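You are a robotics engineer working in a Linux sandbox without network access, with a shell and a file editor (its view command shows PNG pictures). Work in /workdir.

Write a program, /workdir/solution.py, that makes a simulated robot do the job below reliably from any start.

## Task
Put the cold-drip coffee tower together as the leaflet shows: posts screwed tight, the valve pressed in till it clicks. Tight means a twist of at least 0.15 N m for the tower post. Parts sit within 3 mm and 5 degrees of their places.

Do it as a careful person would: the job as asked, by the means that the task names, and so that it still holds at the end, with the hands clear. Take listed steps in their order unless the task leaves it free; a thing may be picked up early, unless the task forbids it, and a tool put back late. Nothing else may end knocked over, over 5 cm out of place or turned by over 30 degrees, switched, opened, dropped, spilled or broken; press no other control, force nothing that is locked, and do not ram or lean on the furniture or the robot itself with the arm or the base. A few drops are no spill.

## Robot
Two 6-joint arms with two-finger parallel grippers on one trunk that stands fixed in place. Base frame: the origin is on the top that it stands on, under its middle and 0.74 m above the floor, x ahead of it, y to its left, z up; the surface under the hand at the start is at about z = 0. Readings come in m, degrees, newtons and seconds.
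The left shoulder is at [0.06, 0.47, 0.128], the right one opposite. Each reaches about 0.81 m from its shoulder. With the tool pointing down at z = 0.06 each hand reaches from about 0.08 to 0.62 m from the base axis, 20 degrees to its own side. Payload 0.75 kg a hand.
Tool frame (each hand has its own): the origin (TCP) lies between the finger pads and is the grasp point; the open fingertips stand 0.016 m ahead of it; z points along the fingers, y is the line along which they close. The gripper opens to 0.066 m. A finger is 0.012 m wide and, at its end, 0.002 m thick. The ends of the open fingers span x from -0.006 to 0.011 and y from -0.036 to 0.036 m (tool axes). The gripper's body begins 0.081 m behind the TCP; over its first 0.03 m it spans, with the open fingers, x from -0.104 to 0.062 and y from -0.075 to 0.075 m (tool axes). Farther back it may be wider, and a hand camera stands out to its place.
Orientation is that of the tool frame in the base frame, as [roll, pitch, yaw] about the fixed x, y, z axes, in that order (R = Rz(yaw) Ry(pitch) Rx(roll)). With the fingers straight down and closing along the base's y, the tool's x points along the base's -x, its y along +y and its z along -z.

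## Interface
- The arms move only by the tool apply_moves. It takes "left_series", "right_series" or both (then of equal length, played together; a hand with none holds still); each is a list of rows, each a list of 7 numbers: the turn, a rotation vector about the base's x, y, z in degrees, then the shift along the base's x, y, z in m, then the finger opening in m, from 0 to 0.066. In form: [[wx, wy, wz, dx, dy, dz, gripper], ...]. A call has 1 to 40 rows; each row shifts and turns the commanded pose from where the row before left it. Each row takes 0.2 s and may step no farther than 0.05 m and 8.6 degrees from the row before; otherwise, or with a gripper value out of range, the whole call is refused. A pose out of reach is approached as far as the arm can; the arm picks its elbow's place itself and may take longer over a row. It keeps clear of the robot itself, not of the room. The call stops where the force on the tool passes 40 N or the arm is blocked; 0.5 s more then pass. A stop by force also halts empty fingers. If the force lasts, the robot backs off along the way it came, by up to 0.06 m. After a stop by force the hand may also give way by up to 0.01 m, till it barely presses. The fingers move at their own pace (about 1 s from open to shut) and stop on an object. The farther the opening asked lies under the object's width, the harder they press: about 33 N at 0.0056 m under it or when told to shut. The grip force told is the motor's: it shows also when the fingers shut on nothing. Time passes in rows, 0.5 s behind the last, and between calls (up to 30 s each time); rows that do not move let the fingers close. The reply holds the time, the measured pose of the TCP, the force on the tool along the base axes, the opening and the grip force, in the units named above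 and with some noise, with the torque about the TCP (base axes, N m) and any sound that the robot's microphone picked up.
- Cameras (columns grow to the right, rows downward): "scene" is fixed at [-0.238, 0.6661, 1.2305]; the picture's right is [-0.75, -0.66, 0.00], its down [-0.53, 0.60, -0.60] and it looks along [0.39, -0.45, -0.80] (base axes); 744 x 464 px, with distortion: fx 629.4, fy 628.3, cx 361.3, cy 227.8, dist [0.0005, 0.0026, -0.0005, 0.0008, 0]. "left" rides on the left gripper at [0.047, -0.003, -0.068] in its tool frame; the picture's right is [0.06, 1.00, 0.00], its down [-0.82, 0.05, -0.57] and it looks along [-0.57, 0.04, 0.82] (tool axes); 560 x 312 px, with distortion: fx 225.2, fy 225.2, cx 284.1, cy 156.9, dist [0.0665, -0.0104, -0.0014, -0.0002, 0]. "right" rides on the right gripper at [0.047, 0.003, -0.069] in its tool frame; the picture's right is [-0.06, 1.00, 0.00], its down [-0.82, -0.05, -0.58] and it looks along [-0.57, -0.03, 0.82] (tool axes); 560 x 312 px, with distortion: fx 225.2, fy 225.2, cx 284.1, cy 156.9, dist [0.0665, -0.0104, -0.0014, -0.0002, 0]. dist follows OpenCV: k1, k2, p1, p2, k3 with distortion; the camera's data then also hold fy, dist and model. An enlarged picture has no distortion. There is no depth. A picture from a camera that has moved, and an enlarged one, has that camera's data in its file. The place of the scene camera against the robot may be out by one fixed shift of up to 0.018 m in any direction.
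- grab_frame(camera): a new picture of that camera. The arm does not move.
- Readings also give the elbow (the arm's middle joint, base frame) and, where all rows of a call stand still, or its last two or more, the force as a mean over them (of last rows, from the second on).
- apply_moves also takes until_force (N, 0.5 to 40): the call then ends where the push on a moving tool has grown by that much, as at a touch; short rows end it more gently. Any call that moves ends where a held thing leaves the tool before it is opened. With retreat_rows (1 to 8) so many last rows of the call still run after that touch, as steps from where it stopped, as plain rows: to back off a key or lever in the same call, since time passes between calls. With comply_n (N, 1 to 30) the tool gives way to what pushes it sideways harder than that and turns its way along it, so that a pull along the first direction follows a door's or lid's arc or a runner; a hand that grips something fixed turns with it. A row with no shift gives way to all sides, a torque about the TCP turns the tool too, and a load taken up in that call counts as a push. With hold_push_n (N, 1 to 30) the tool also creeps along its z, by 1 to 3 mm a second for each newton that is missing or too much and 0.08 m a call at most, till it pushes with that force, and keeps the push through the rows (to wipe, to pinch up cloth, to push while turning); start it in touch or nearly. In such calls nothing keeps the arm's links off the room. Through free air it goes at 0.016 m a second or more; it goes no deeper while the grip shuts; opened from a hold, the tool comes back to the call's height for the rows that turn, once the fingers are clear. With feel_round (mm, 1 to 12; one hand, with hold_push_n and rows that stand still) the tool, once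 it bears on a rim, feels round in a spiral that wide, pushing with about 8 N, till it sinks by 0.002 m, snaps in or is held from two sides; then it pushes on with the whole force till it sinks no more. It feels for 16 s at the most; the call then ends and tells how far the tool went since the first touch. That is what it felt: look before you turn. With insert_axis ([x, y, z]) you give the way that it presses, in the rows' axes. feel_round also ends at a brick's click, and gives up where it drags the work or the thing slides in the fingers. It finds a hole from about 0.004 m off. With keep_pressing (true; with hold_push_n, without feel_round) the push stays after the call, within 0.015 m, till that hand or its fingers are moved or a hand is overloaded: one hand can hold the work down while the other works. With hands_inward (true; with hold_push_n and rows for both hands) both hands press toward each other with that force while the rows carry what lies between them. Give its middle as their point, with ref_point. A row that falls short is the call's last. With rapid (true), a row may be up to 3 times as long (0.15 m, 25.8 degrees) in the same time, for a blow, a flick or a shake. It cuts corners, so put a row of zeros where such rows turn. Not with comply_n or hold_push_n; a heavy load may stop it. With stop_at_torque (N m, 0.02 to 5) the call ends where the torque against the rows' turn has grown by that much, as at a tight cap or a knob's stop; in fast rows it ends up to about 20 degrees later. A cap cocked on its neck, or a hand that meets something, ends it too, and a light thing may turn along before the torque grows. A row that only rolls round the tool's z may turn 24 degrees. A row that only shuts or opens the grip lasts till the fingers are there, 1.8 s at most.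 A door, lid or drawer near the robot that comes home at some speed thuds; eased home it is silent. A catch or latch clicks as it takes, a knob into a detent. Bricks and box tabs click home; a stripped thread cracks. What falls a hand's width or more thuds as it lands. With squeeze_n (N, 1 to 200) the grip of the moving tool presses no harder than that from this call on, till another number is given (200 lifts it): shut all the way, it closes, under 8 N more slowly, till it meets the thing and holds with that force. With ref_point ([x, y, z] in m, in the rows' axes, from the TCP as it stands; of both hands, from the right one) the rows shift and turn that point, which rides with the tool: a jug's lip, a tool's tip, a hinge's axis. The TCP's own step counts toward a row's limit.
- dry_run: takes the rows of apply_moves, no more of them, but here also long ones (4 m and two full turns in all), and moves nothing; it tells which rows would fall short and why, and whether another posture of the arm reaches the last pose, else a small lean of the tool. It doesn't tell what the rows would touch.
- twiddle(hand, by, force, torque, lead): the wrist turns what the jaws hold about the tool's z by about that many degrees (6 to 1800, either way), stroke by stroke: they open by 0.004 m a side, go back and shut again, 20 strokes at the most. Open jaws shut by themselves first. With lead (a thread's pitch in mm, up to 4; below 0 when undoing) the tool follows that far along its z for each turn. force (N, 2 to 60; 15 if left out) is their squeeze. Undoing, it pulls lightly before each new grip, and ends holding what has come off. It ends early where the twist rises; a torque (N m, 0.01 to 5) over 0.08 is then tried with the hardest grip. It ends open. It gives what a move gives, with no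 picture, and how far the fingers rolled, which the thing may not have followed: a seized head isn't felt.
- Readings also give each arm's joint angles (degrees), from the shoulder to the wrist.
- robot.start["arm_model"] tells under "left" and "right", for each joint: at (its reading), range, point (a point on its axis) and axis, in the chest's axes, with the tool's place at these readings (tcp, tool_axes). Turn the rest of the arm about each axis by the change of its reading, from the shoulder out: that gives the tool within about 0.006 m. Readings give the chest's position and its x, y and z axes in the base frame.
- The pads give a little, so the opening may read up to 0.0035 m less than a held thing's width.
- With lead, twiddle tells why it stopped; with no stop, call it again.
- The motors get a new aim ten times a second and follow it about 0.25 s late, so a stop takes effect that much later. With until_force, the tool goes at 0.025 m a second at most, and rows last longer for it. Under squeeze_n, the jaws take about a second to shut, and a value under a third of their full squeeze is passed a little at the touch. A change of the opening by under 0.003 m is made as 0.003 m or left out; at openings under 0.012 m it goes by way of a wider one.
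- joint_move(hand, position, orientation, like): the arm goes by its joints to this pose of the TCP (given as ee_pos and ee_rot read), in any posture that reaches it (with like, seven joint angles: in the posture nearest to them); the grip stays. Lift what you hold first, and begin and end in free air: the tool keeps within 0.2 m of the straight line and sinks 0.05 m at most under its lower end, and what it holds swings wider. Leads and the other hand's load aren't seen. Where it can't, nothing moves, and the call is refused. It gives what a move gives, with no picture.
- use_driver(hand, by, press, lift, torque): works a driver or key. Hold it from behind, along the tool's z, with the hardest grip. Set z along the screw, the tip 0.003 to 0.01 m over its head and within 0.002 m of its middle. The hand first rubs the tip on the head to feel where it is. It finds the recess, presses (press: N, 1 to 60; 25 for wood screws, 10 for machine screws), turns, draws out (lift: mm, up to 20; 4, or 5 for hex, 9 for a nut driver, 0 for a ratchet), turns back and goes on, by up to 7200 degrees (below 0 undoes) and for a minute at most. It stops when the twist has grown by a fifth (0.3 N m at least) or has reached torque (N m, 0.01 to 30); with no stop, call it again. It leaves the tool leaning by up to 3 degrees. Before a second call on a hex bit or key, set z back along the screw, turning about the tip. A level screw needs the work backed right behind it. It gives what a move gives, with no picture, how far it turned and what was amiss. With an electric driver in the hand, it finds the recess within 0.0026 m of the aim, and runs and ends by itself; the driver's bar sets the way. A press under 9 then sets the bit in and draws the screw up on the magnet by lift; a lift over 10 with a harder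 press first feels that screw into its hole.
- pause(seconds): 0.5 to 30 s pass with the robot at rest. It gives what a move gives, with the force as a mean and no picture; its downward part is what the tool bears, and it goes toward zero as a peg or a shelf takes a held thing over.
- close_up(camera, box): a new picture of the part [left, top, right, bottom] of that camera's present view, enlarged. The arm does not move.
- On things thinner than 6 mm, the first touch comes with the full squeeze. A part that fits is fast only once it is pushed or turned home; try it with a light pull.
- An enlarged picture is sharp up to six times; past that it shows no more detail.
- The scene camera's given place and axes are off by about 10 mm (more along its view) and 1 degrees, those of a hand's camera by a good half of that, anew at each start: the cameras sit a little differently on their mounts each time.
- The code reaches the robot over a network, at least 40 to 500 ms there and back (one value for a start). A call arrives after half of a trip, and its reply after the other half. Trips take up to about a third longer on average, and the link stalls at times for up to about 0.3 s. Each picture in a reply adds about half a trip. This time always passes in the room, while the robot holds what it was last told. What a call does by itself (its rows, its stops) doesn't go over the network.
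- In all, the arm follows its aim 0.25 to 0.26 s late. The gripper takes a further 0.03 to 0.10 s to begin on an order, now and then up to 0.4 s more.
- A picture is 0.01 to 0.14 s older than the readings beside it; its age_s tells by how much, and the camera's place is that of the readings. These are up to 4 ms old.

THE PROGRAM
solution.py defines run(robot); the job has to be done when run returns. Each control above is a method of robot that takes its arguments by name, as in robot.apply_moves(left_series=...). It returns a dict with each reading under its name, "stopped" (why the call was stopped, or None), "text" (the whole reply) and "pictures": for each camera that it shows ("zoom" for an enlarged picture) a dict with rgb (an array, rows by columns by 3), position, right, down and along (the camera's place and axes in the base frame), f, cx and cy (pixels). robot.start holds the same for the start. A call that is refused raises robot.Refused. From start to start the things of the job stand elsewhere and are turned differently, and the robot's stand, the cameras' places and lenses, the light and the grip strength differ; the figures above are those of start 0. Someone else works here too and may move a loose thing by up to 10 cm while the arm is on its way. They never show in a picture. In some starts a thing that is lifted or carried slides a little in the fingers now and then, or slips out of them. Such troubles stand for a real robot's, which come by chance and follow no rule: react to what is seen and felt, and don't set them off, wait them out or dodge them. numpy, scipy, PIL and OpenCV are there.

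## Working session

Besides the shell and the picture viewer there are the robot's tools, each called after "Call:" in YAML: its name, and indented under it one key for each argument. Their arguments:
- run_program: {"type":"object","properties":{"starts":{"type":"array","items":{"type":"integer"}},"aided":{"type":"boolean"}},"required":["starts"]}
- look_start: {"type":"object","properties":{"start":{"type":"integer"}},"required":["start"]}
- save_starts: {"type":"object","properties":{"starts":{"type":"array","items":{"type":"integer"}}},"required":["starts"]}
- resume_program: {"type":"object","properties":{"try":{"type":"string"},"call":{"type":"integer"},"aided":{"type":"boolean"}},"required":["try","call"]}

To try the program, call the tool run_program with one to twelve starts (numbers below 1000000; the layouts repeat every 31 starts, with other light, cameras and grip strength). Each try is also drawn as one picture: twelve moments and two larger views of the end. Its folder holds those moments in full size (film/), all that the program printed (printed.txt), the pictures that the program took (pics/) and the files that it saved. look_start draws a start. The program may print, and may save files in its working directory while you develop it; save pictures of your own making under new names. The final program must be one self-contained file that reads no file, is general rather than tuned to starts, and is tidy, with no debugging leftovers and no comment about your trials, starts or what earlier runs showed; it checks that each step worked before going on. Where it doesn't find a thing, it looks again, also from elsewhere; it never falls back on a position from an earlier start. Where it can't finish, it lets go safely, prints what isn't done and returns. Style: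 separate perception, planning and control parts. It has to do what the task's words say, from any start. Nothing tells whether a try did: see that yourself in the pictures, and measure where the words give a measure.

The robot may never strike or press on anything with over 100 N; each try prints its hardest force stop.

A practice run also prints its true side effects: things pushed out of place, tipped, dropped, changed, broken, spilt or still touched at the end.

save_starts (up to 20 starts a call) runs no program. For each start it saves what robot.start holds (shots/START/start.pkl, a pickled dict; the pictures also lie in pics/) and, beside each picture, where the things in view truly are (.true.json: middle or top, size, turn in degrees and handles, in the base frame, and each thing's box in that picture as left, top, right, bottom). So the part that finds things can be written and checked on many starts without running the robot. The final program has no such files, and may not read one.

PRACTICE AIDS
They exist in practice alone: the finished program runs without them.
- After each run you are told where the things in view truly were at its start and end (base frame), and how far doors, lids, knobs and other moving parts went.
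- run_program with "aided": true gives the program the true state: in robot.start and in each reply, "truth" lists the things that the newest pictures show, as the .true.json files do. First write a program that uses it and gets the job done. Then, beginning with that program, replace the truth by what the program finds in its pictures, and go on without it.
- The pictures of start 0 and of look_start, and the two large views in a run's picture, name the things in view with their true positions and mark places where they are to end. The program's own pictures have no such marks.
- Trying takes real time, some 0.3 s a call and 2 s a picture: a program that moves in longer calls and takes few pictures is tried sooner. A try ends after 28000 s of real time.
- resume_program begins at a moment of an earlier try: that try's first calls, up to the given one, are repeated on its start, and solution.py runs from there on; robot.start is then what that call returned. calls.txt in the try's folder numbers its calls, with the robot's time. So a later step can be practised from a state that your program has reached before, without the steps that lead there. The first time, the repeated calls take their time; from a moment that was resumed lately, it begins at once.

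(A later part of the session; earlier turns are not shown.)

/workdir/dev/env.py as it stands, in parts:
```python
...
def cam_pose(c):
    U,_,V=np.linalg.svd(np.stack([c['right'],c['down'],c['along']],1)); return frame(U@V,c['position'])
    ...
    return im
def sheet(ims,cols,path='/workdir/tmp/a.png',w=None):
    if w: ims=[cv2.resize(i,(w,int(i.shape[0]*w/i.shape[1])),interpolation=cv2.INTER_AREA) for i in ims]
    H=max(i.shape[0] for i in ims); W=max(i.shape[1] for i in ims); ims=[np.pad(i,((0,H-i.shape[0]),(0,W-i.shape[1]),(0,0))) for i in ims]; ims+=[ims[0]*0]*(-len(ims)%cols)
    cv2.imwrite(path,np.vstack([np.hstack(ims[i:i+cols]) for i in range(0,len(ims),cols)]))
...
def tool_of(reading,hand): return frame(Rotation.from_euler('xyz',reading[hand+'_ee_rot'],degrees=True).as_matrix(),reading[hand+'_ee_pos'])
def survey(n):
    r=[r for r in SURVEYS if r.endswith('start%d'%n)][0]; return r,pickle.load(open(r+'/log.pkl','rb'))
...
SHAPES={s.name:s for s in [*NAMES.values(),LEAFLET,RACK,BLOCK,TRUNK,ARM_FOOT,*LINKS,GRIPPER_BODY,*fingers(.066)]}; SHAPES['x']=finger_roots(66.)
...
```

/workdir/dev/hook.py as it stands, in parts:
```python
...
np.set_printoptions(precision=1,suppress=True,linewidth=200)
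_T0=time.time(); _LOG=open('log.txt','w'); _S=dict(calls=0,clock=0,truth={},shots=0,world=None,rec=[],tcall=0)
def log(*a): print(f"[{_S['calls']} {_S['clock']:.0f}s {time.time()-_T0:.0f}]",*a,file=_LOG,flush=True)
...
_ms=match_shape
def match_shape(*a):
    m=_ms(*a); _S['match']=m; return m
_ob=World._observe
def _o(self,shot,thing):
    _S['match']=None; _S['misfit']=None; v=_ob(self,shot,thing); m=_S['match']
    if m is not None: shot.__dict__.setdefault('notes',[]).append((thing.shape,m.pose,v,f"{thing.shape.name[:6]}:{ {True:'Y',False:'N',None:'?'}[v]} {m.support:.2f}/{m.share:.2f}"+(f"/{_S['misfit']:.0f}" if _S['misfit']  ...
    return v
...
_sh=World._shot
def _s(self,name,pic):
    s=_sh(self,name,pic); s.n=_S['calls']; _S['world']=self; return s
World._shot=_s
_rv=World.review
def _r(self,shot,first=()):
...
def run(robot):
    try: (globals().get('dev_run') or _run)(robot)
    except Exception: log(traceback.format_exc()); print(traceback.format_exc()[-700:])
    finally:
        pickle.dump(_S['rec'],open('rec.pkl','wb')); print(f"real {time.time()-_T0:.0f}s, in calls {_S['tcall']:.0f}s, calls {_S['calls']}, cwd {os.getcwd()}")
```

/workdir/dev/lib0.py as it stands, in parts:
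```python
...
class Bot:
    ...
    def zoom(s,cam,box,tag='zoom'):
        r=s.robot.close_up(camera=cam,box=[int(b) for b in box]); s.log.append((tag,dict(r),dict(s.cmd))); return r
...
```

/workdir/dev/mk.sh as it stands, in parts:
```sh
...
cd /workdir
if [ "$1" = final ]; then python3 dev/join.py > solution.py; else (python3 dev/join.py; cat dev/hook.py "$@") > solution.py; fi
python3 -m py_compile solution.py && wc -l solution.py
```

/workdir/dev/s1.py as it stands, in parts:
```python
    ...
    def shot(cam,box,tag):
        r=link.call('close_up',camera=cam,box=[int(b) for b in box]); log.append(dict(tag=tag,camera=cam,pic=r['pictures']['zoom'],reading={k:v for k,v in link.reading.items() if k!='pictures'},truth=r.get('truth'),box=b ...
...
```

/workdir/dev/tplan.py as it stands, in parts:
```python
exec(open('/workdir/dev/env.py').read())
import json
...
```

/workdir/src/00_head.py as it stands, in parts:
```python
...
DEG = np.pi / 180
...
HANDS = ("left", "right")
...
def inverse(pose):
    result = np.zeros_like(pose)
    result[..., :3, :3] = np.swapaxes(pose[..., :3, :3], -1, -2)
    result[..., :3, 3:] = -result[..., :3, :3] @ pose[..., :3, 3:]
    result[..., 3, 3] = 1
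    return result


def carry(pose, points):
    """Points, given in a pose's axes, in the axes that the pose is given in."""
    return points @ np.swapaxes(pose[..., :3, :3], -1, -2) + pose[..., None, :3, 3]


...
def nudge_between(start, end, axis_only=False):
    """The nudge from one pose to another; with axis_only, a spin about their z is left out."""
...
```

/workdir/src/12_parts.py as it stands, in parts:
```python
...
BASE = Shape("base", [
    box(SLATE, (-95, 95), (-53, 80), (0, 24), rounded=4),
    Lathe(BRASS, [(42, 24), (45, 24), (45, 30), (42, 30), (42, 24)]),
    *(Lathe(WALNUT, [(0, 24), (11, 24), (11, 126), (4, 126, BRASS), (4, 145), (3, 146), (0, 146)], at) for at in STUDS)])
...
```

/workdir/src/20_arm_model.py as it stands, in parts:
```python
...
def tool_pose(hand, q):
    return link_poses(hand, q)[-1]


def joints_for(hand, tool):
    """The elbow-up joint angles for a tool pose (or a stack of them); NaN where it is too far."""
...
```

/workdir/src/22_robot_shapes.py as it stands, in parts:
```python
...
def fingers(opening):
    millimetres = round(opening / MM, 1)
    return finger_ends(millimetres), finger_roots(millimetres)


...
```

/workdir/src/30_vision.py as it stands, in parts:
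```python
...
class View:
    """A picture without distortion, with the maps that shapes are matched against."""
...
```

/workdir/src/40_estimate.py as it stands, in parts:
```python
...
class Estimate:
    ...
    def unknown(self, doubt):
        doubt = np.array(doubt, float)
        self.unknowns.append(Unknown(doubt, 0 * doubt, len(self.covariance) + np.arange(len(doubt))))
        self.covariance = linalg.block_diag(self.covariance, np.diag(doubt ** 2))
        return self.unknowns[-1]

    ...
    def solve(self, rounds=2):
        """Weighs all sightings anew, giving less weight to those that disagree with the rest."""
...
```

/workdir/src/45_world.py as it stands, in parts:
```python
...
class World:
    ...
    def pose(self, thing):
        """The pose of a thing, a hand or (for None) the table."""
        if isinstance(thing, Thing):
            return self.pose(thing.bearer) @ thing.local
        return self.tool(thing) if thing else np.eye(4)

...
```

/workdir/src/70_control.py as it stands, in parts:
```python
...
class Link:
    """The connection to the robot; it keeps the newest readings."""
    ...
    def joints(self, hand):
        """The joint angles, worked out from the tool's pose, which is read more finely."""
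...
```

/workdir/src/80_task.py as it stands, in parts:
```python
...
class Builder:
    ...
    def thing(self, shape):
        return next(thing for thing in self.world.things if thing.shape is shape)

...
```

```bash
cd /workdir/runs/012_start0 && cat log.txt | cut -c1-330; ls
```

```text
[8 13s 28] find; lost: []
[9 38s 38]       travel left [-76.6   6.3  81.7   0.   72.9  -0. ] err [-2.6 -0.4 -0.9]
[10 38s 39]    fingers True 0.75 5
[10 38s 39]    shot left f231 0.3s base:Y 0.84/0.86/15, post:Y 0.81/0.74/6, post:Y 0.93/1.00/7, post:Y 0.90/1.00/3, filter:Y 0.92/0.84/9, valve:Y 0.90/1.00/30, carafe:Y 0.75/0.49/17, flask:Y 0.70/0.98/20, cup:Y 0.76/0.86/9 | err[-6.4 -6.3 -0. ] tilt 0.1/0
[11 43s 41]       travel left [-58.1   6.5  86.1 -21.3  60.7 122.8] err [-1.5  0.7 -4.4]
[12 43s 42]    fingers True 0.73 3
[12 43s 42]    shot left f231 0.1s base:Y 0.86/0.94/9, post:Y 0.92/1.00/3, post:Y 0.91/1.00/3, post:Y 0.90/0.54/6, filter:Y 0.89/0.68/6, flask:Y 0.67/0.99/20 | err[-7.4 -6.2  0. ] tilt 0.1/0
[13 51s 45]       travel left [ -81.3   16.8   62.9   -1.5   78.  -105.5] err [-0.  -0.3  2. ]
[14 51s 46]    fingers True 0.79 2
[14 51s 46]    shot left f231 0.1s base:Y 0.74/0.95/3, post:Y 0.89/0.93/3, filter:Y 0.84/0.86/5, valve:Y 0.93/1.00/6, carafe:Y 0.74/1.00/16 | err[-7.8 -6.9 -0. ] tilt 0.1/0
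[15 56s 48]       travel left [-121.1  -39.7  123.6   15.5   87.6  -64.9] err [ 0.2 -0.7  0.2]
[16 56s 49]    fingers True 0.74 2
[16 56s 49]    shot left f231 0.2s base:Y 0.79/1.00/2, dark s:Y 0.71/1.00/6, pale s:Y 0.88/0.81/3, post:Y 0.83/1.00/2, post:Y 0.78/1.00/7, post:Y 0.93/1.00/8, funnel:Y 0.81/1.00/2, carafe:Y 0.86/1.00/10 | err[-8.6 -6.  -0. ] tilt 0.1/0
[17 60s 51]       travel left [-42.8 -52.6 128.5  -2.3  84.3   2.7] err [-1.5  0.  -0.8]
[18 60s 51]    fingers True 0.79 2
[18 60s 51]    shot left f231 0.1s base:? 0.92/0.12, dark s:Y 0.85/0.75/4, pale s:Y 0.91/0.99/1, carafe:Y 0.85/1.00/8 | err[-8.5 -6.1 -0. ] tilt 0.1/0
[19 63s 53]       travel left [ -1.4 -27.1 106.3  -2.4  96.1   4. ] err [-0.1 -0.1  0.2]
[20 63s 54]    fingers True 0.75 2
[20 63s 54]    shot left f231 0.0s pale s:Y 0.77/0.99/5, carafe:Y 0.80/0.26/30 | err[-8.4 -6.3 -0. ] tilt 0.1/0
[21 66s 55]       travel left [  0. -52. 150.   0.  45.   0.] err [0.6 1.2 1.7]
[22 70s 57]       travel right [71.1 -7.6 91.2  0.  92.4 -0. ] err [ 0.4 -1.1 -4.1]
[23 70s 58]    fingers True 0.72 8
[23 70s 59]    shot right f231 0.8s base:Y 0.93/0.92/10, dark s:Y 0.86/1.00/1, pale s:Y 0.93/1.00/2, lid:Y 0.70/1.00/3, carafe:Y 0.87/1.00/12 | err[-4.1 -5.  -0.1] tilt 0.1/0
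[24 76s 61]       travel right [  39.7  -20.6  115.4   25.8   66.4 -137.4] err [ 1.7 -0.8  0.6]
[25 76s 62]    fingers True 0.69 18
[25 76s 62]    shot right f231 0.1s base:N 0.37/0.96, dark s:N 0.45/1.00, pale s:Y 0.67/0.39/2, post:N 0.29/0.55, post:? 0.50/0.16, carafe:Y 0.56/0.36/13 | err[-2.9 -5.6 -0.1] tilt 0.1/0
[26 82s 65]       travel right [104.  -12.4 108.  -32.2  88.1  11.9] err [-1.6 -1.6 -2. ]
[27 82s 66]    fingers True 0.69 6
[27 82s 66]    shot right f231 0.1s base:Y 0.81/0.91/14, dark s:Y 0.77/1.00/7, pale s:Y 0.88/1.00/4, valve:Y 0.90/1.00/3, funnel:Y 0.80/0.52/2, carafe:Y 0.80/1.00/7 | err[-1.4 -5.  -0.1] tilt 0.1/0
[28 87s 68]       travel right [113.9 -55.5 133.9 -13.9  75.  108.9] err [-0.7 -0.9  1. ]
[29 87s 69]    fingers True 0.73 3
[29 87s 69]    shot right f231 0.1s base:N 0.86/0.92/56, dark s:Y 0.62/0.38/9, post:Y 0.92/1.00/39, post:Y 0.85/1.00/26, post:Y 0.97/1.00/6, carafe:N 0.74/1.00/80, cup:Y 0.89/0.62/29 | err[-1.1 -4.2  0.1] tilt 0.1/0
[30 92s 71]       travel right [ -1.2 -49.7 132.6  31.7  92.4   5.6] err [ 2.3 -3.2 -0.1]
[31 92s 72]    fingers True 0.74 2
[31 92s 72]    shot right f231 0.2s base:Y 0.84/0.32/21, pale s:Y 0.81/0.99/25, post:Y 0.91/1.00/4, filter:Y 0.92/0.86/15, valve:Y 0.88/0.61/1, carafe:Y 0.82/1.00/8, flask:Y 0.67/0.73/22, cup:Y 0.78/1.00/22 | err[ 0.  -4.3  0.1] tilt 0.1/0
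[32 96s 74]       travel right [-38.4 -17.7 107.8  19.4  92.7 -92.6] err [0.2 2.4 0.1]
[33 96s 74]    fingers True 0.72 9
[33 96s 75]    shot right f231 0.2s pale s:Y 0.79/0.60/15, post:Y 0.88/0.43/1, post:Y 0.81/0.42/1, filter:Y 0.94/1.00/42, sprink:Y 0.92/1.00/9, carafe:Y 0.60/0.42/7, flask:Y 0.76/0.40/27, cup:Y 0.74/1.00/12 | err[ 0.2 -4.4  0.1] tilt 0.1/0
[34 101s 77]       travel right [-15. -52. 150.   0.  45.   0.] err [ 1.7 -0.4  0.6]
[34 101s 77] find; lost: []
[34 101s 78]       base [187.2 -82.4  73. ] err[ 0.2 -4.4 -0. ] tilt 0.1/0
[34 101s 78]       leaflet [537.9 282.6 132.7] 
[34 101s 78]       rack [297.7 283.4   6. ] 
[34 101s 78]       block [ 404.7 -287.4   13. ] 
[34 101s 78]       carafe [339.7  47.2  36.1] err[ 1.7 -5.8  0.1] tilt 0.1/0
[34 101s 78]       funnel [ 10.4 146.3  10. ] err[ 1.4 -3.7  0. ] tilt 0.0/0
[34 101s 78]       dark shelf [232.9 285.   17.5] err[ 2.9 -5.  -0.5] tilt 0.4/0
[34 101s 78]       post [ 104.8 -209.9   49.9] err[-0.2 -3.9 -0.1] tilt 0.0/0
[34 101s 78]       post [ 283.4 -245.1   49.7] err[-0.6 -5.1 -0.3] tilt 0.1/0
[34 101s 78]       post [ 163.3 -245.5   49.7] err[-0.7 -4.5 -0.3] tilt 0.0/0
[34 101s 78]       cup [ 511.8 -372.    37.3] err[ 0.8 -8.   0.3] tilt 0.0/0
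[34 101s 78]       filter stone [ 259.2 -375.8   21.5] err[ 0.2 -5.8 -0.5] tilt 0.0/0
[34 101s 78]       sprinkler dish [ 422.5 -505.5    9.9] err[-0.5 -8.5 -0.1] tilt 0.0/0
[34 101s 78]       pale shelf [372.1 367.2  14.1] err[ 4.1 -5.8 -0.9] tilt 5.8/6
[34 101s 78]       valve [404.  -67.9  19.9] err[ 1.  -5.9 -0.1] tilt 0.0/0
[34 101s 78]       flask [ 217.5 -483.9   40.3] err[-1.5 -7.9  0.3] tilt 0.1/0
[34 101s 78]       lid [ 509.7 -145.7   13.3] err[ 0.7 -6.7 -0.7] tilt 0.0/0
[34 101s 78] left offsets [-0.7 -0.   0.2  2.2  0.5 -2.6] foot [ 2.5 -4.9  0.1  1.1 -0.7 -8.9] cam [ -0.8   6.2   1.9   4.7 -13.9   0.8]
[34 101s 78] right offsets [-0.1 -0.3 -0.2 -0.3 -1.6 -1.3] foot [ -4.8  -1.    1.1   2.3   8.9 -10.8] cam [-8.9 -0.5  6.  15.   2.3 14.4]
[34 101s 78] STATE step 0 carafe
[34 101s 78]   take left carafe 64 (0, 0) lean -10 yaw 150
[35 103s 79]       grip 66.0 -> 66.0 0.1
[36 110s 82]       travel left [-59.2  18.4  74.8   3.4  77.8 147.9] err [-2.7 -1.  -1.1]
[37 110s 83]    shot left f467 0.1s carafe:Y 0.61/0.99/6 | err[ 0.6 -6.1  0. ] tilt 0.3/0
[37 110s 83]    fingers True 0.61 8
[38 114s 85]       glide  [-1.1 -0.2 -0.2] [ 0.1  0.2 -0.1] F [0.9, -1.5, 2.2] T [0.12, 0.11, 0.05] z 117.6
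[39 114s 85]    shot left f471 0.1s carafe:Y 0.59/1.00/8 | err[ 0.1 -6.   0.4] tilt 0.5/0
[40 116s 86]       glide  [ 0.1  1.1 -0.3] [ 0.2 -0.1 -0.1] F [0.2, -0.9, 1.7] T [0.15, 0.09, 0.01] z 89.3
[41 117s 87]       glide  [ 0.2  0.1 -0.5] [-0.1  0.2 -0.1] F [-2.7, 5.2, -0.6] T [0.01, -0.06, 0.04] z 89.1
[42 119s 88]       glide touch [-0.5 -0.   0.4] [-0.1  0.2 -0.2] F [0.1, -0.7, 2.5] T [0.14, 0.11, 0.04] z 74.3
[43 120s 89]       grip 0 -> 51.9 33.4
[43 120s 89]   taken, opening 0.0519
[44 122s 90]       glide  [ 0.7  1.  -4.6] [0.3 0.  0.4] F [1.1, -1.9, -4.3] T [-0.13, -0.08, 0.01] z 108.2
[45 122s 91]    shot left f337 0.2s carafe:N 0.46/0.93 | err[ 0.2 -4.9  0.8] tilt 0.4/0
[45 122s 91] Traceback (most recent call last):
  File "solution.py", line 2273, in run
    try: (globals().get('dev_run') or _run)(robot)
         ~~~~~~~~~~~~~~~~~~~~~~~~~~~~~~~~~~^^^^^^^
  File "solution.py", line 2279, in dev_run
    for step in STEPS[:3]: b.install(step)
                           ~~~~~~~~~^^^^^^
  File "solution.py", line 2235, in g
    r=f(self,*a,**k)
  File "solution.py", line 2155, in install
    hand.inspect()
    ~~~~~~~~~~~~^^
  File "solution.py", line 2235, in g
    r=f(self,*a,**k)
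  File "solution.py", line 1989, in inspect
    raise Trouble(f"the {thing.shape.name} can't be made out in the hand")
<run_path>.Trouble: the carafe can't be made out in the hand

calls.txt
film
film.png
log.txt
pics
printed.txt
rec.pkl
solution.py
state_34.pkl
v010_left.jpg
v012_left.jpg
v014_left.jpg
v016_left.jpg
v018_left.jpg
v020_left.jpg
v023_right.jpg
v025_right.jpg
v027_right.jpg
v029_right.jpg
v031_right.jpg
v033_right.jpg
v037_left.jpg
v039_left.jpg
v045_left.jpg
```

```bash
cd /workdir && cat > dev/sh.py <<'EOF'
import sys,glob,cv2,numpy as np
run=sorted(glob.glob(f'/workdir/runs/{sys.argv[1]}*'))[0]; cols=int(sys.argv[2]); ims=[]
for a in sys.argv[3:]:
    raw=a.endswith('r'); n=int(a.rstrip('r'))
    f=glob.glob(f'{run}/v{n:03d}_*.jpg')[0]; im=cv2.imread(f); w=1500//cols
    im=cv2.resize(im,(w,int(im.shape[0]*w/im.shape[1])),interpolation=cv2.INTER_AREA); cv2.putText(im,a,(4,16),0,.55,(0,255,255),2); ims.append(im)
H=max(i.shape[0] for i in ims); ims=[np.pad(i,((0,H-i.shape[0]),(0,0),(0,0))) for i in ims]; ims+=[ims[0]*0]*(-len(ims)%cols)
cv2.imwrite('/workdir/tmp/a.png',np.vstack([np.hstack(ims[i:i+cols]) for i in range(0,len(ims),cols)]))
EOF
python3 dev/sh.py 012 2 23 25 27 29 39 45
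```

```text
(no output)
```

View /workdir/tmp/a.png

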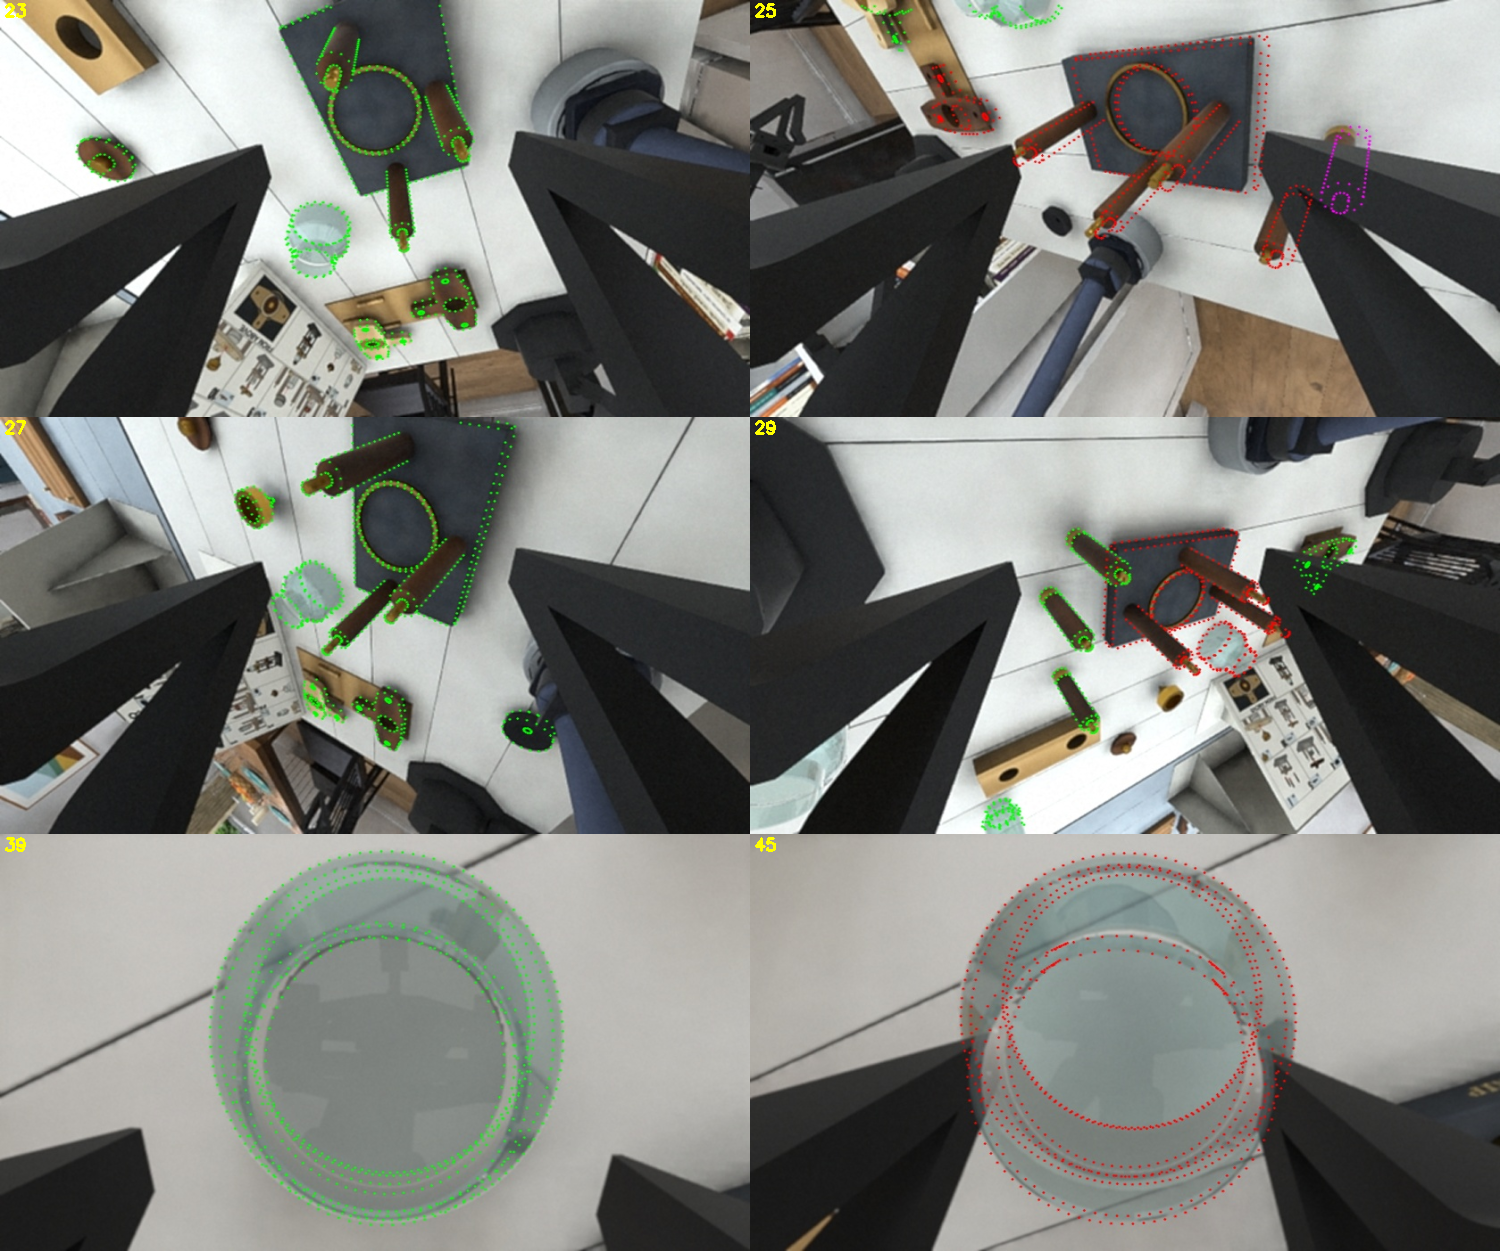

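```bash
cd /workdir && python3 - <<'EOF'
p='dev/hook.py'; s=open(p).read()
s=s.replace('''    s=_sh(self,name,pic); s.n=_S['calls']; _S['world']=self; return s''','''    s=_sh(self,name,pic); s.n=_S['calls']; _S['world']=self
    _S['pics'][s.n]=dict(name=name,pic={**pic,'rgb':cv2.imencode('.png',pic['rgb'])[1]},white=s.view.white,reading={k:v for k,v in self.link.reading.items() if k!='pictures'},truth=_S['truth'],obs=[])
    return s''')
s=s.replace("rec=[],tcall=0)","rec=[],tcall=0,pics={})")
s=s.replace('''    m=_ms(*a); _S['match']=m; return m''','''    m=_ms(*a); _S['match']=m; _S['args']=a; return m''')
s=s.replace('''    if m is not None: shot.__dict__''','''    if m is not None and shot.n in _S['pics']:
        a=_S['args']; _S['pics'][shot.n]['obs'].append(dict(shape=a[1].name,guess=a[2],spread=a[3],blockers=[(s.name,T) for s,T in a[4]],pose=m.pose,verdict=v,held=thing.bearer in HANDS,support=m.support))
    if m is not None: shot.__dict__''')
s=s.replace("pickle.dump(_S['rec'],open('rec.pkl','wb'));","pickle.dump(_S['rec'],open('rec.pkl','wb')); pickle.dump(_S['pics'],open('pics.pkl','wb'));")
open(p,'w').write(s)
EOF
cat >> dev/env.py <<'EOF'
def rundir(r): return sorted(glob.glob(f'/workdir/runs/{r}*'))[0]
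def load_state(path,link=None):
    class U(pickle.Unpickler):
        def persistent_load(s,k): return link if k=='link' else globals()[k]
    return U(open(path,'rb')).load()
def load_pics(r):
    P=pickle.load(open(rundir(r)+'/pics.pkl','rb'))
    for p in P.values(): p['pic']['rgb']=cv2.imdecode(p['pic']['rgb'],1)
    return P
def view_of(p):
    v=View(p['pic']); v.white=p['white']; return v
def blockers_of(p,o):
    ops=[p['reading'][h+'_gripper_width'] for h in HANDS if True]; out=[]; k={'fingers':0,'finger roots':0}
    for n,T in o['blockers']:
        if n in k: out.append((fingers(ops[k[n]])[n!='fingers'],T)); k[n]+=1
        else: out.append((SHAPES[n],T))
    return out
EOF
cat > dev/t1.py <<'EOF'
exec(open('/workdir/dev/env.py').read())
b=load_state(rundir('012')+'/state_34.pkl'); w=b.world; E=w.estimate
def rep():
    cams=list(dict.fromkeys(s.camera for s in E.sightings))
    for c in cams: print(getattr(getattr(c.parent,'flaws',0),'hand','scene'),' '.join(f'{s.thing.shape.name[:4]}:{s.misfit:.0f}' for s in E.sightings if s.camera is c), c.parent and c.parent.unknown.value*1000)
    for h in HANDS: print(h,'offsets',w.flaws[h].offsets.value/DEG,'foot',w.flaws[h].foot.unknown.value*1000,'cam',w.cameras[h].unknown.value*1000)
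    print('scene',w.cameras['scene'].unknown.value*1000,'base',carry(w.pose(b.base),BASE.centre[None])*1000)
E.solve(3); rep()
for h in HANDS: w.cameras[h].unknown.doubt*=3
E.solve(5); rep()
for h in HANDS: w.flaws[h].foot.unknown.doubt*=3
E.solve(5); rep()
EOF
python3 dev/t1.py
```

```text
scene bloc:71 base:167 pale:1 dark:1 leaf:10 rack:28 valv:1 filt:9 spri:3 post:4 post:4 funn:1 lid:5 post:3 cara:15 cup:17 flas:48 None
left fing:0 base:3 post:4 post:5 post:3 filt:11 valv:6 cara:1 flas:9 cup:1 bloc:10 [-0.31 -0.08  0.07  1.67  2.11  0.16]
left fing:5 base:5 post:3 post:1 post:10 filt:5 flas:15 [ 0.09 -0.1   0.24  0.72  0.09 -0.99]
left fing:1 base:1 post:3 filt:6 valv:3 cara:6 [ 0.16 -0.04  0.01  0.3  -1.18 -0.06]
left fing:1 base:1 dark:2 pale:3 post:2 post:7 post:7 funn:1 cara:7 bloc:6 [ 0.05 -0.05 -0.09  0.09  0.22 -0.62]
left fing:2 dark:4 pale:0 cara:11 leaf:3 rack:4 bloc:2 [-0.04 -0.06 -0.23 -0.2   0.52 -0.64]
left fing:1 pale:3 cara:26 rack:4 [ 0.08  0.25  0.02  0.75 -1.1   1.81]
right fing:3 base:3 dark:2 pale:2 lid:11 cara:2 leaf:6 rack:14 bloc:22 [-0.26 -0.1  -0.4  -2.98  2.92 -0.97]
right fing:25 pale:6 cara:8 [-0.13  0.27  0.37  5.23 -0.62 -0.35]
right fing:11 base:7 dark:2 pale:2 valv:3 funn:1 cara:7 leaf:5 rack:24 [ 0.04 -0.06 -0.17 -0.29  2.05  2.76]
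right fing:4 dark:214 post:2 post:2 post:3 cup:5 base:3 leaf:33 rack:8 bloc:15 cara:16 [ 0.37  0.07  0.48  1.27 -4.72 -2.9 ]
right fing:1 base:6 pale:3 post:4 filt:5 valv:1 cara:9 flas:5 cup:11 rack:4 bloc:8 [-0.06 -0.35 -0.03  0.9   1.06 -3.82]
right fing:6 pale:7 post:1 post:1 filt:115 spri:2 cara:7 flas:8 cup:9 leaf:28 bloc:21 [-0.    0.16 -0.15 -1.95  0.51  2.87]
left offsets [-0.67 -0.03  0.23  2.22  0.55 -2.58] foot [ 2.45 -4.91  0.08  1.06 -0.7  -8.84] cam [ -0.82   6.21   1.86   4.66 -13.89   0.79]
right offsets [-0.06 -0.28 -0.21 -0.33 -1.56 -1.29] foot [ -4.83  -1.     1.04   2.26   8.96 -10.8 ] cam [-8.93 -0.48  6.   15.06  2.31 14.44]
scene [-5.44  8.77 -8.63 -2.54  0.1  17.52] base [[187.2  -82.38  72.99]]
scene bloc:73 base:167 pale:1 dark:1 leaf:10 rack:28 valv:1 filt:9 spri:3 post:4 post:4 funn:1 lid:4 post:3 cara:15 cup:15 flas:50 None
left fing:0 base:3 post:4 post:5 post:3 filt:11 valv:6 cara:1 flas:9 cup:1 bloc:7 [-0.3  -0.08  0.06  1.68  2.09  0.09]
left fing:5 base:5 post:3 post:1 post:10 filt:5 flas:15 [ 0.09 -0.11  0.24  0.66  0.05 -0.91]
left fing:1 base:1 post:3 filt:6 valv:3 cara:6 [ 0.14 -0.04  0.02  0.26 -1.1  -0.11]
left fing:1 base:1 dark:2 pale:3 post:2 post:7 post:7 funn:1 cara:7 bloc:5 [ 0.05 -0.05 -0.1   0.11  0.18 -0.6 ]
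left fing:2 dark:4 pale:0 cara:11 leaf:3 rack:4 bloc:2 [-0.04 -0.05 -0.23 -0.15  0.53 -0.66]
left fing:1 pale:3 cara:26 rack:4 [ 0.08  0.25  0.02  0.75 -1.05  1.86]
right fing:4 base:3 dark:2 pale:2 lid:7 cara:3 leaf:7 rack:14 bloc:58 [-0.21 -0.01 -0.4  -3.04  2.64 -0.57]
right fing:24 pale:6 cara:9 [-0.14  0.27  0.37  5.13 -0.58 -0.34]
right fing:10 base:8 dark:2 pale:2 valv:3 funn:1 cara:7 leaf:5 rack:24 [ 0.05 -0.09 -0.17 -0.27  2.12  2.81]
right fing:4 dark:216 post:2 post:2 post:2 cup:5 base:3 leaf:35 rack:8 bloc:16 cara:15 [ 0.36  0.04  0.47  1.44 -4.54 -3.08]
right fing:1 base:6 pale:3 post:4 filt:5 valv:1 cara:9 flas:5 cup:11 rack:5 bloc:7 [-0.1  -0.39 -0.02  1.12  1.13 -3.97]
right fing:7 pale:7 post:1 post:1 filt:117 spri:2 cara:7 flas:8 cup:9 leaf:28 bloc:18 [-0.01  0.17 -0.14 -1.82  0.56  2.9 ]
left offsets [-0.66 -0.02  0.22  2.21  0.56 -2.57] foot [ 2.45 -4.87  0.07  0.94 -0.62 -8.79] cam [ -0.82   6.22   1.86   4.72 -13.97   0.85]
right offsets [-0.06 -0.25 -0.24 -0.33 -1.55 -1.31] foot [ -4.83  -1.04   1.08   2.33   9.17 -10.84] cam [-8.94 -0.45  5.99 15.3   2.33 14.78]
scene [-5.44  8.99 -8.6  -2.68  0.15 17.57] base [[187.26 -82.36  72.98]]
scene bloc:77 base:170 pale:1 dark:1 leaf:10 rack:28 valv:1 filt:9 spri:3 post:4 post:4 funn:1 lid:3 post:3 cara:14 cup:12 flas:49 None
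left fing:1 base:3 post:4 post:5 post:3 filt:11 valv:6 cara:1 flas:8 cup:1 bloc:6 [-0.29 -0.08  0.04  1.64  2.1   0.  ]
left fing:5 base:5 post:3 post:1 post:10 filt:5 flas:15 [ 0.1  -0.11  0.24  0.61  0.02 -0.96]
left fing:1 base:1 post:3 filt:6 valv:3 cara:6 [ 0.13 -0.04  0.02  0.21 -1.   -0.13]
left fing:1 base:1 dark:1 pale:3 post:2 post:7 post:7 funn:1 cara:7 bloc:4 [ 0.03 -0.03 -0.09  0.    0.15 -0.63]
left fing:2 dark:4 pale:0 cara:11 leaf:3 rack:4 bloc:2 [-0.04 -0.02 -0.22 -0.18  0.56 -0.64]
left fing:2 pale:3 cara:26 rack:4 [ 0.08  0.26  0.01  0.82 -1.01  1.95]
right fing:4 base:3 dark:2 pale:2 lid:6 cara:4 leaf:7 rack:13 bloc:93 [-0.2   0.02 -0.43 -3.35  2.41 -0.6 ]
right fing:24 pale:5 cara:10 [-0.13  0.26  0.34  4.59 -0.7  -0.37]
right fing:9 base:7 dark:2 pale:2 valv:3 funn:1 cara:7 leaf:5 rack:23 [ 0.04 -0.1  -0.23 -0.11  2.02  2.24]
right fing:3 dark:214 post:2 post:2 post:2 cup:4 base:2 leaf:36 rack:8 bloc:18 cara:15 [ 0.35 -0.01  0.43  1.48 -4.51 -3.57]
right fing:1 base:6 pale:3 post:4 filt:5 valv:1 cara:10 flas:5 cup:10 rack:5 bloc:7 [-0.11 -0.39 -0.    0.99  0.54 -3.6 ]
right fing:7 pale:8 post:1 post:1 filt:119 spri:2 cara:7 flas:9 cup:8 leaf:27 bloc:16 [ 0.04  0.21 -0.08 -2.02  0.03  3.06]
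left offsets [-0.71 -0.04  0.23  2.21  0.56 -2.56] foot [  0.5  -12.19   0.04   1.12  -0.58 -22.69] cam [ -0.81   6.22   1.86   4.76 -13.99   0.87]
right offsets [-0.18 -0.24 -0.17 -0.32 -1.61 -1.39] foot [ -8.22  -8.07   2.03   3.12  10.39 -24.21] cam [-8.94 -0.39  6.01 15.88  2.23 15.04]
scene [ 2.37  5.49 -8.7  -2.78  0.22  2.61] base [[183.67 -92.33  73.  ]]
```

```bash
cd /workdir && ls runs/012_start0/pics | grep json | tr '\n' ' '; cat > dev/t2.py <<'EOF'
exec(open('/workdir/dev/env.py').read())
import json
R=rundir('012'); b=load_state(R+'/state_34.pkl'); w=b.world
rec=pickle.load(open(R+'/rec.pkl','rb')); Z_=[json.load(open(f)) for f in sorted(glob.glob(R+'/pics/*zoom.json'))]
calls=[int(l.split()[0]) for l in open(R+'/calls.txt') if 'close_up' in l]
for c,z in zip(calls,Z_):
    r=[r for r in rec if r['call']==c-1]
    if r and c>9:
        r=r[0]; h=r['hand']; T=cam_pose(z)@inverse(w.cameras[h].mount); q=joints_for(h,T)
        print(c,h,(q-r['q'])/DEG,'lag',(r['aim']-r['q'])/DEG,z['age_s'],z['f'],z['cx'],z['cy'])
EOF
python3 dev/t2.py; cat runs/012_start0/pics/000_right.json
```

```text
000_left.json 000_right.json 000_scene.json 007_zoom.json 008_zoom.json 009_zoom.json 010_zoom.json 013_zoom.json 016_zoom.json 019_zoom.json 021_zoom.json 024_zoom.json 026_zoom.json 030_zoom.json 033_zoom.json 036_zoom.json 038_zoom.json 041_zoom.json 044_zoom.json 050_zoom.json 052_zoom.json 059_zoom.json 10 left [ 0.03  0.23 -0.25 -0.1   0.17  0.13] lag [-0.12  0.08 -0.99 -0.11  0.45  0.19] 0.03 231.4 282.4 156.3
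12 left [-0.25  0.3  -0.52  0.31  0.15 -0.36] lag [ 0.11 -0.15 -0.47 -0.16 -0.07  0.02] 0.025 231.4 282.4 156.3
14 left [-0.07 -0.14  0.36 -0.02 -0.27  0.01] lag [-0.14 -0.15 -0.75  0.01  0.09 -0.27] 0.028 231.4 282.4 156.3
16 left [ 0.28 -0.1   0.05 -0.07 -0.04  0.38] lag [-0.88 -0.83 -0.07  0.55  0.51 -0.25] 0.025 231.4 282.4 156.3
18 left [ 0.16  0.16 -0.05 -0.05 -0.03  0.19] lag [ 0.81 -0.66 -0.15 -0.41 -0.22  0.73] 0.049 231.4 282.4 156.3
20 left [ 0.19  0.01 -0.02 -0.03  0.01  0.15] lag [ 0.16  0.21 -0.75 -0.05  0.28 -0.07] 0.029 231.4 282.4 156.3
23 right [ 0.25  0.07 -0.12 -0.12  0.05  0.18] lag [ 0.09 -0.14 -0.99  0.03  0.23 -0.16] 0.052 231.4 282.4 156.3
25 right [ 0.21 -0.44  0.47 -0.17 -0.33  0.11] lag [-0.28 -1.45  0.2   0.54 -0.29 -0.33] 0.033 231.4 282.4 156.3
27 right [ 0.28  0.17 -0.15 -0.07  0.25  0.19] lag [-0.01 -0.03 -1.08 -0.17  0.24 -0.04] 0.03 231.4 282.4 156.3
29 right [ 0.06  0.03 -0.07 -0.01  0.07 -0.07] lag [-0.12 -0.31 -0.04 -0.15 -0.38 -0.07] 0.033 231.4 282.4 156.3
31 right [-0.06 -0.02 -0.02 -0.01  0.02 -0.09] lag [ 0.38  0.24 -0.84  0.35  0.1   0.52] 0.025 231.4 282.4 156.3
33 right [ 0.08 -0.22  0.12 -0.06 -0.1  -0.  ] lag [-0.14  0.01 -0.84  0.08 -0.09 -0.42] 0.029 231.4 282.4 156.3
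37 left [-0.33  0.27 -0.39  0.25  0.12 -0.28] lag [-0.11 -0.23 -0.58  0.12 -0.04  0.28] 0.035 467.4 303.4 316.6
39 left [-0.29  0.13 -0.13  0.23  0.   -0.34] lag [ 0.17 -0.24  0.07  0.3  -0.37  0.04] 0.032 470.7 303.6 319.7
45 left [-0.3   0.17 -0.28  0.22  0.07 -0.36] lag [ 0.04 -2.49 -1.03 -0.1   0.31  0.34] 0.019 336.8 295.4 219.2
{"position": [0.2632, -0.2773, 0.3467], "right": [0.061, 0.9981, -0.0063], "down": [0.8206, -0.0465, 0.5697], "along": [0.5684, -0.04, -0.8218], "f": 225.2, "cx": 284.1, "cy": 156.9, "fy": 225.2, "dist": [0.0665, -0.0104, -0.0014, -0.0002, 0], "model": "radial", "age_s": 0.02}
```

```bash
cd /workdir && cat >> dev/t2.py <<'EOF'
for c,z in zip(calls,Z_):
    r=[r for r in rec if r['call']==c-1]
    if r and c>9:
        r=r[0]; h=r['hand']; M=inverse(tool_pose(h,r['q']))@cam_pose(z); e=nudge_between(w.cameras[h].mount,M); print(c,h,e[:3]*1000,e[3:]/DEG)
EOF
python3 dev/t2.py | tail -15; cat runs/012_start0/pics/030_zoom.json
```

```text
10 left [-0.65  0.08  0.49] [0.08 0.15 0.07]
12 left [-0.59  2.    0.61] [0.1  0.1  0.07]
14 left [0.47 0.8  0.5 ] [0.04 0.05 0.07]
16 left [-0.4   0.77  0.08] [0.03 0.02 0.1 ]
18 left [-0.54  0.29  0.18] [0.   0.07 0.03]
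20 left [ 0.01  0.63 -0.09] [ 0.01 -0.01 -0.04]
23 right [-0.37  1.09 -0.21] [ 0.11  0.   -0.07]
25 right [-1.69  1.01 -0.16] [ 0.08  0.23 -0.13]
27 right [-0.43  1.07 -0.8 ] [ 0.11  0.1  -0.06]
29 right [ 0.1   0.04 -0.23] [ 0.03  0.   -0.12]
31 right [ 0.02 -0.08 -0.17] [ 0.01 -0.05 -0.07]
33 right [-0.36  0.7  -0.24] [ 0.17  0.07 -0.11]
37 left [-0.01  2.57  0.04] [0.16 0.12 0.08]
39 left [-0.54  2.03  0.23] [0.13 0.11 0.04]
45 left [-0.19  2.31 -0.2 ] [0.09 0.14 0.01]
{"position": [0.149, -0.2052, 0.329], "right": [-0.9252, 0.379, 0.0184], "down": [0.3079, 0.7214, 0.6203], "along": [0.2219, 0.5796, -0.7841], "f": 231.4, "cx": 282.4, "cy": 156.3, "age_s": 0.052}
```

```bash
cd /workdir && cat > dev/t3.py <<'EOF'
exec(open('/workdir/dev/env.py').read())
for n in (0,2):
  r,d=survey(n); L=Link.__new__(Link)
  for l in d['log']:
    h=l['camera']
    if h=='scene': continue
    M0=inverse(tool_of(d['start'],h))@cam_pose(d['start']['pictures'][h]); L.reading=l['reading']; q=L.joints(h)
    e=nudge_between(M0,inverse(tool_of(l['reading'],h))@cam_pose(l['pic'])); mirror=np.array([-1,1,1,-1,1,-1]) if h=='left' else 1
    print(h,e[:3]*1000,e[3:]/DEG,q/DEG,q/DEG-np.delete(l['reading'][h+'_joint angles'],2)*mirror)
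EOF
python3 dev/t3.py; grep -n "_aim\|self.aim" src/70_control.py | head -3
```

```text
left [-0.14  0.38 -0.24] [0.04 0.03 0.02] [ -5.75 -25.49  97.77   0.88 104.93  -0.82] [ 0.05 -0.09  0.07 -0.02 -0.07  0.08]
left [-0.6   0.29 -0.14] [-0.05  0.04 -0.  ] [-45.24 -25.62  97.27   0.13 105.36  -0.41] [ 0.06 -0.02  0.07 -0.07 -0.04 -0.01]
left [-0.93  0.85 -0.05] [-0.02  0.09  0.19] [-79.47 -25.49  97.46  -0.11 105.33   0.2 ] [-0.07  0.01  0.06 -0.01 -0.07 -0.1 ]
left [-0.95  0.74  0.2 ] [0.   0.03 0.02] [-77.54 -16.26  96.85   0.21  74.91  -0.27] [ 0.06 -0.06  0.05 -0.09 -0.09  0.03]
left [-1.04  1.79  0.19] [0.   0.1  0.12] [-71.8   -4.96  93.34   2.56  63.13  74.17] [ 0.    0.04  0.04 -0.04 -0.07 -0.03]
left [-0.24  0.95  0.54] [0.06 0.07 0.07] [-76.5   -5.35  96.49 -10.02  60.28 -63.74] [ 0.   -0.05 -0.01  0.08  0.08 -0.14]
left [-1.12  0.89  0.17] [-0.    0.03  0.02] [-76.97  31.21  41.88  -0.3  104.21  -0.24] [ 0.03  0.01 -0.02 -0.    0.01 -0.04]
right [ 0.   -0.05 -0.03] [-0.01  0.03 -0.1 ] [  5.13 -25.64  97.85  -0.11 105.09   0.2 ] [ 0.03  0.06 -0.05 -0.01 -0.01  0.1 ]
right [-0.68  1.02 -0.27] [ 0.07  0.05 -0.11] [ 45.27 -25.61  97.45  -0.01 105.25   0.16] [-0.03 -0.01  0.05 -0.01 -0.05  0.06]
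right [-0.34  1.15 -0.08] [ 0.14  0.05 -0.  ] [ 79.98 -25.38  97.43   0.09 105.05   0.2 ] [-0.02  0.02  0.03 -0.01 -0.05  0.  ]
right [-0.28  1.34 -0.24] [ 0.21  0.02 -0.04] [ 71.98 -43.99 115.01  -0.19  84.88  -0.46] [-0.22  0.01  0.01  0.11 -0.02 -0.16]
right [-0.07  0.48  0.2 ] [ 0.08 -0.06 -0.1 ] [ 38.75 -13.72 102.65  28.42  92.57 -12.18] [ 0.05 -0.02 -0.05  0.02 -0.03  0.02]
right [-0.78  1.17 -0.76] [ 0.11  0.12 -0.17] [103.85 -18.1  108.87 -30.02  87.03   1.2 ] [ 0.05  0.   -0.03 -0.02 -0.07  0.1 ]
right [-0.41  0.97 -0.18] [ 0.08  0.03 -0.04] [72.05 -3.17 91.23 -0.4  88.74 -0.05] [ 0.05  0.03  0.03  0.   -0.06  0.05]
left [-0.    0.25 -0.25] [0.04 0.01 0.03] [ -4.59 -25.64  97.83  -0.66 105.11   0.54] [-0.09  0.06 -0.07  0.04  0.01 -0.06]
left [-1.07 -0.09 -0.19] [-0.01  0.05  0.05] [-45.07 -25.35  96.88  -0.11 105.46  -0.  ] [ 0.03  0.05 -0.02 -0.01 -0.04 -0.1 ]
left [-1.54  0.36 -0.31] [0.1  0.17 0.06] [-79.44 -25.61  97.67  -0.13 105.24   0.43] [-0.04 -0.01  0.07  0.07 -0.06 -0.07]
left [-1.08  0.29  0.25] [-0.01  0.05 -0.01] [-64.31 -48.26 116.58   0.19  87.38  -0.2 ] [-0.01  0.04 -0.02 -0.01 -0.02 -0.  ]
left [-1.78  1.24  0.1 ] [0.08 0.18 0.04] [-53.2  -37.91 120.46  -0.41  68.75  80.39] [ 0.   -0.01 -0.04 -0.11  0.05  0.09]
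left [-0.13  0.82  0.16] [0.02 0.03 0.01] [-63.22 -39.44 123.67  -9.98  66.54 -64.87] [-0.12 -0.04 -0.03  0.12 -0.06 -0.17]
left [-1.49  0.42 -0.21] [0.06 0.17 0.06] [-63.76  -7.55  96.2   -0.1   88.65   0.04] [-0.06 -0.05  0.   -0.   -0.05 -0.16]
right [-0.01  0.37  0.04] [ 0.02 -0.03  0.07] [  4.95 -25.3   97.63   0.33 105.16  -0.26] [-0.05  0.   -0.07  0.03  0.06  0.04]
right [0.06 1.06 0.25] [ 0.02 -0.09  0.02] [ 45.15 -25.53  97.32  -0.11 105.42   0.02] [ 0.05  0.07 -0.08 -0.01  0.02  0.12]
right [-0.22  1.39 -0.19] [ 0.08 -0.04  0.11] [ 79.91 -25.79  97.55   0.23 105.24  -0.33] [ 0.01  0.01 -0.05  0.03 -0.06 -0.03]
right [-0.01  1.48 -0.07] [ 0.04 -0.08  0.09] [73.77 -6.24 86.88 -0.21 75.46  0.3 ] [-0.03  0.06 -0.02 -0.01 -0.04 -0.  ]
right [-0.34  0.81  0.14] [0.01 0.03 0.01] [54.44 23.98 54.27 27.97 95.07  4.42] [ 0.04 -0.02  0.07 -0.03 -0.13  0.12]
right [-1.1   1.3  -0.75] [ 0.1  -0.01  0.15] [ 91.83  19.07  64.16 -28.01  87.03 -13.81] [ 0.03 -0.03  0.16 -0.01 -0.17 -0.01]
right [-0.47  1.28 -0.11] [0.11 0.01 0.1 ] [ 73.87  35.77  30.99  -0.38 105.04  -0.33] [-0.03 -0.23  0.39  0.02 -0.26 -0.03]
48:        self.aim = self.q
64:        self.aim, self.sides = aim, np.zeros(6)
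77:            self.lag.learn(self.q, self.sides, self.aim, np.abs(q - start)[:WRIST_ROLL].max())
```

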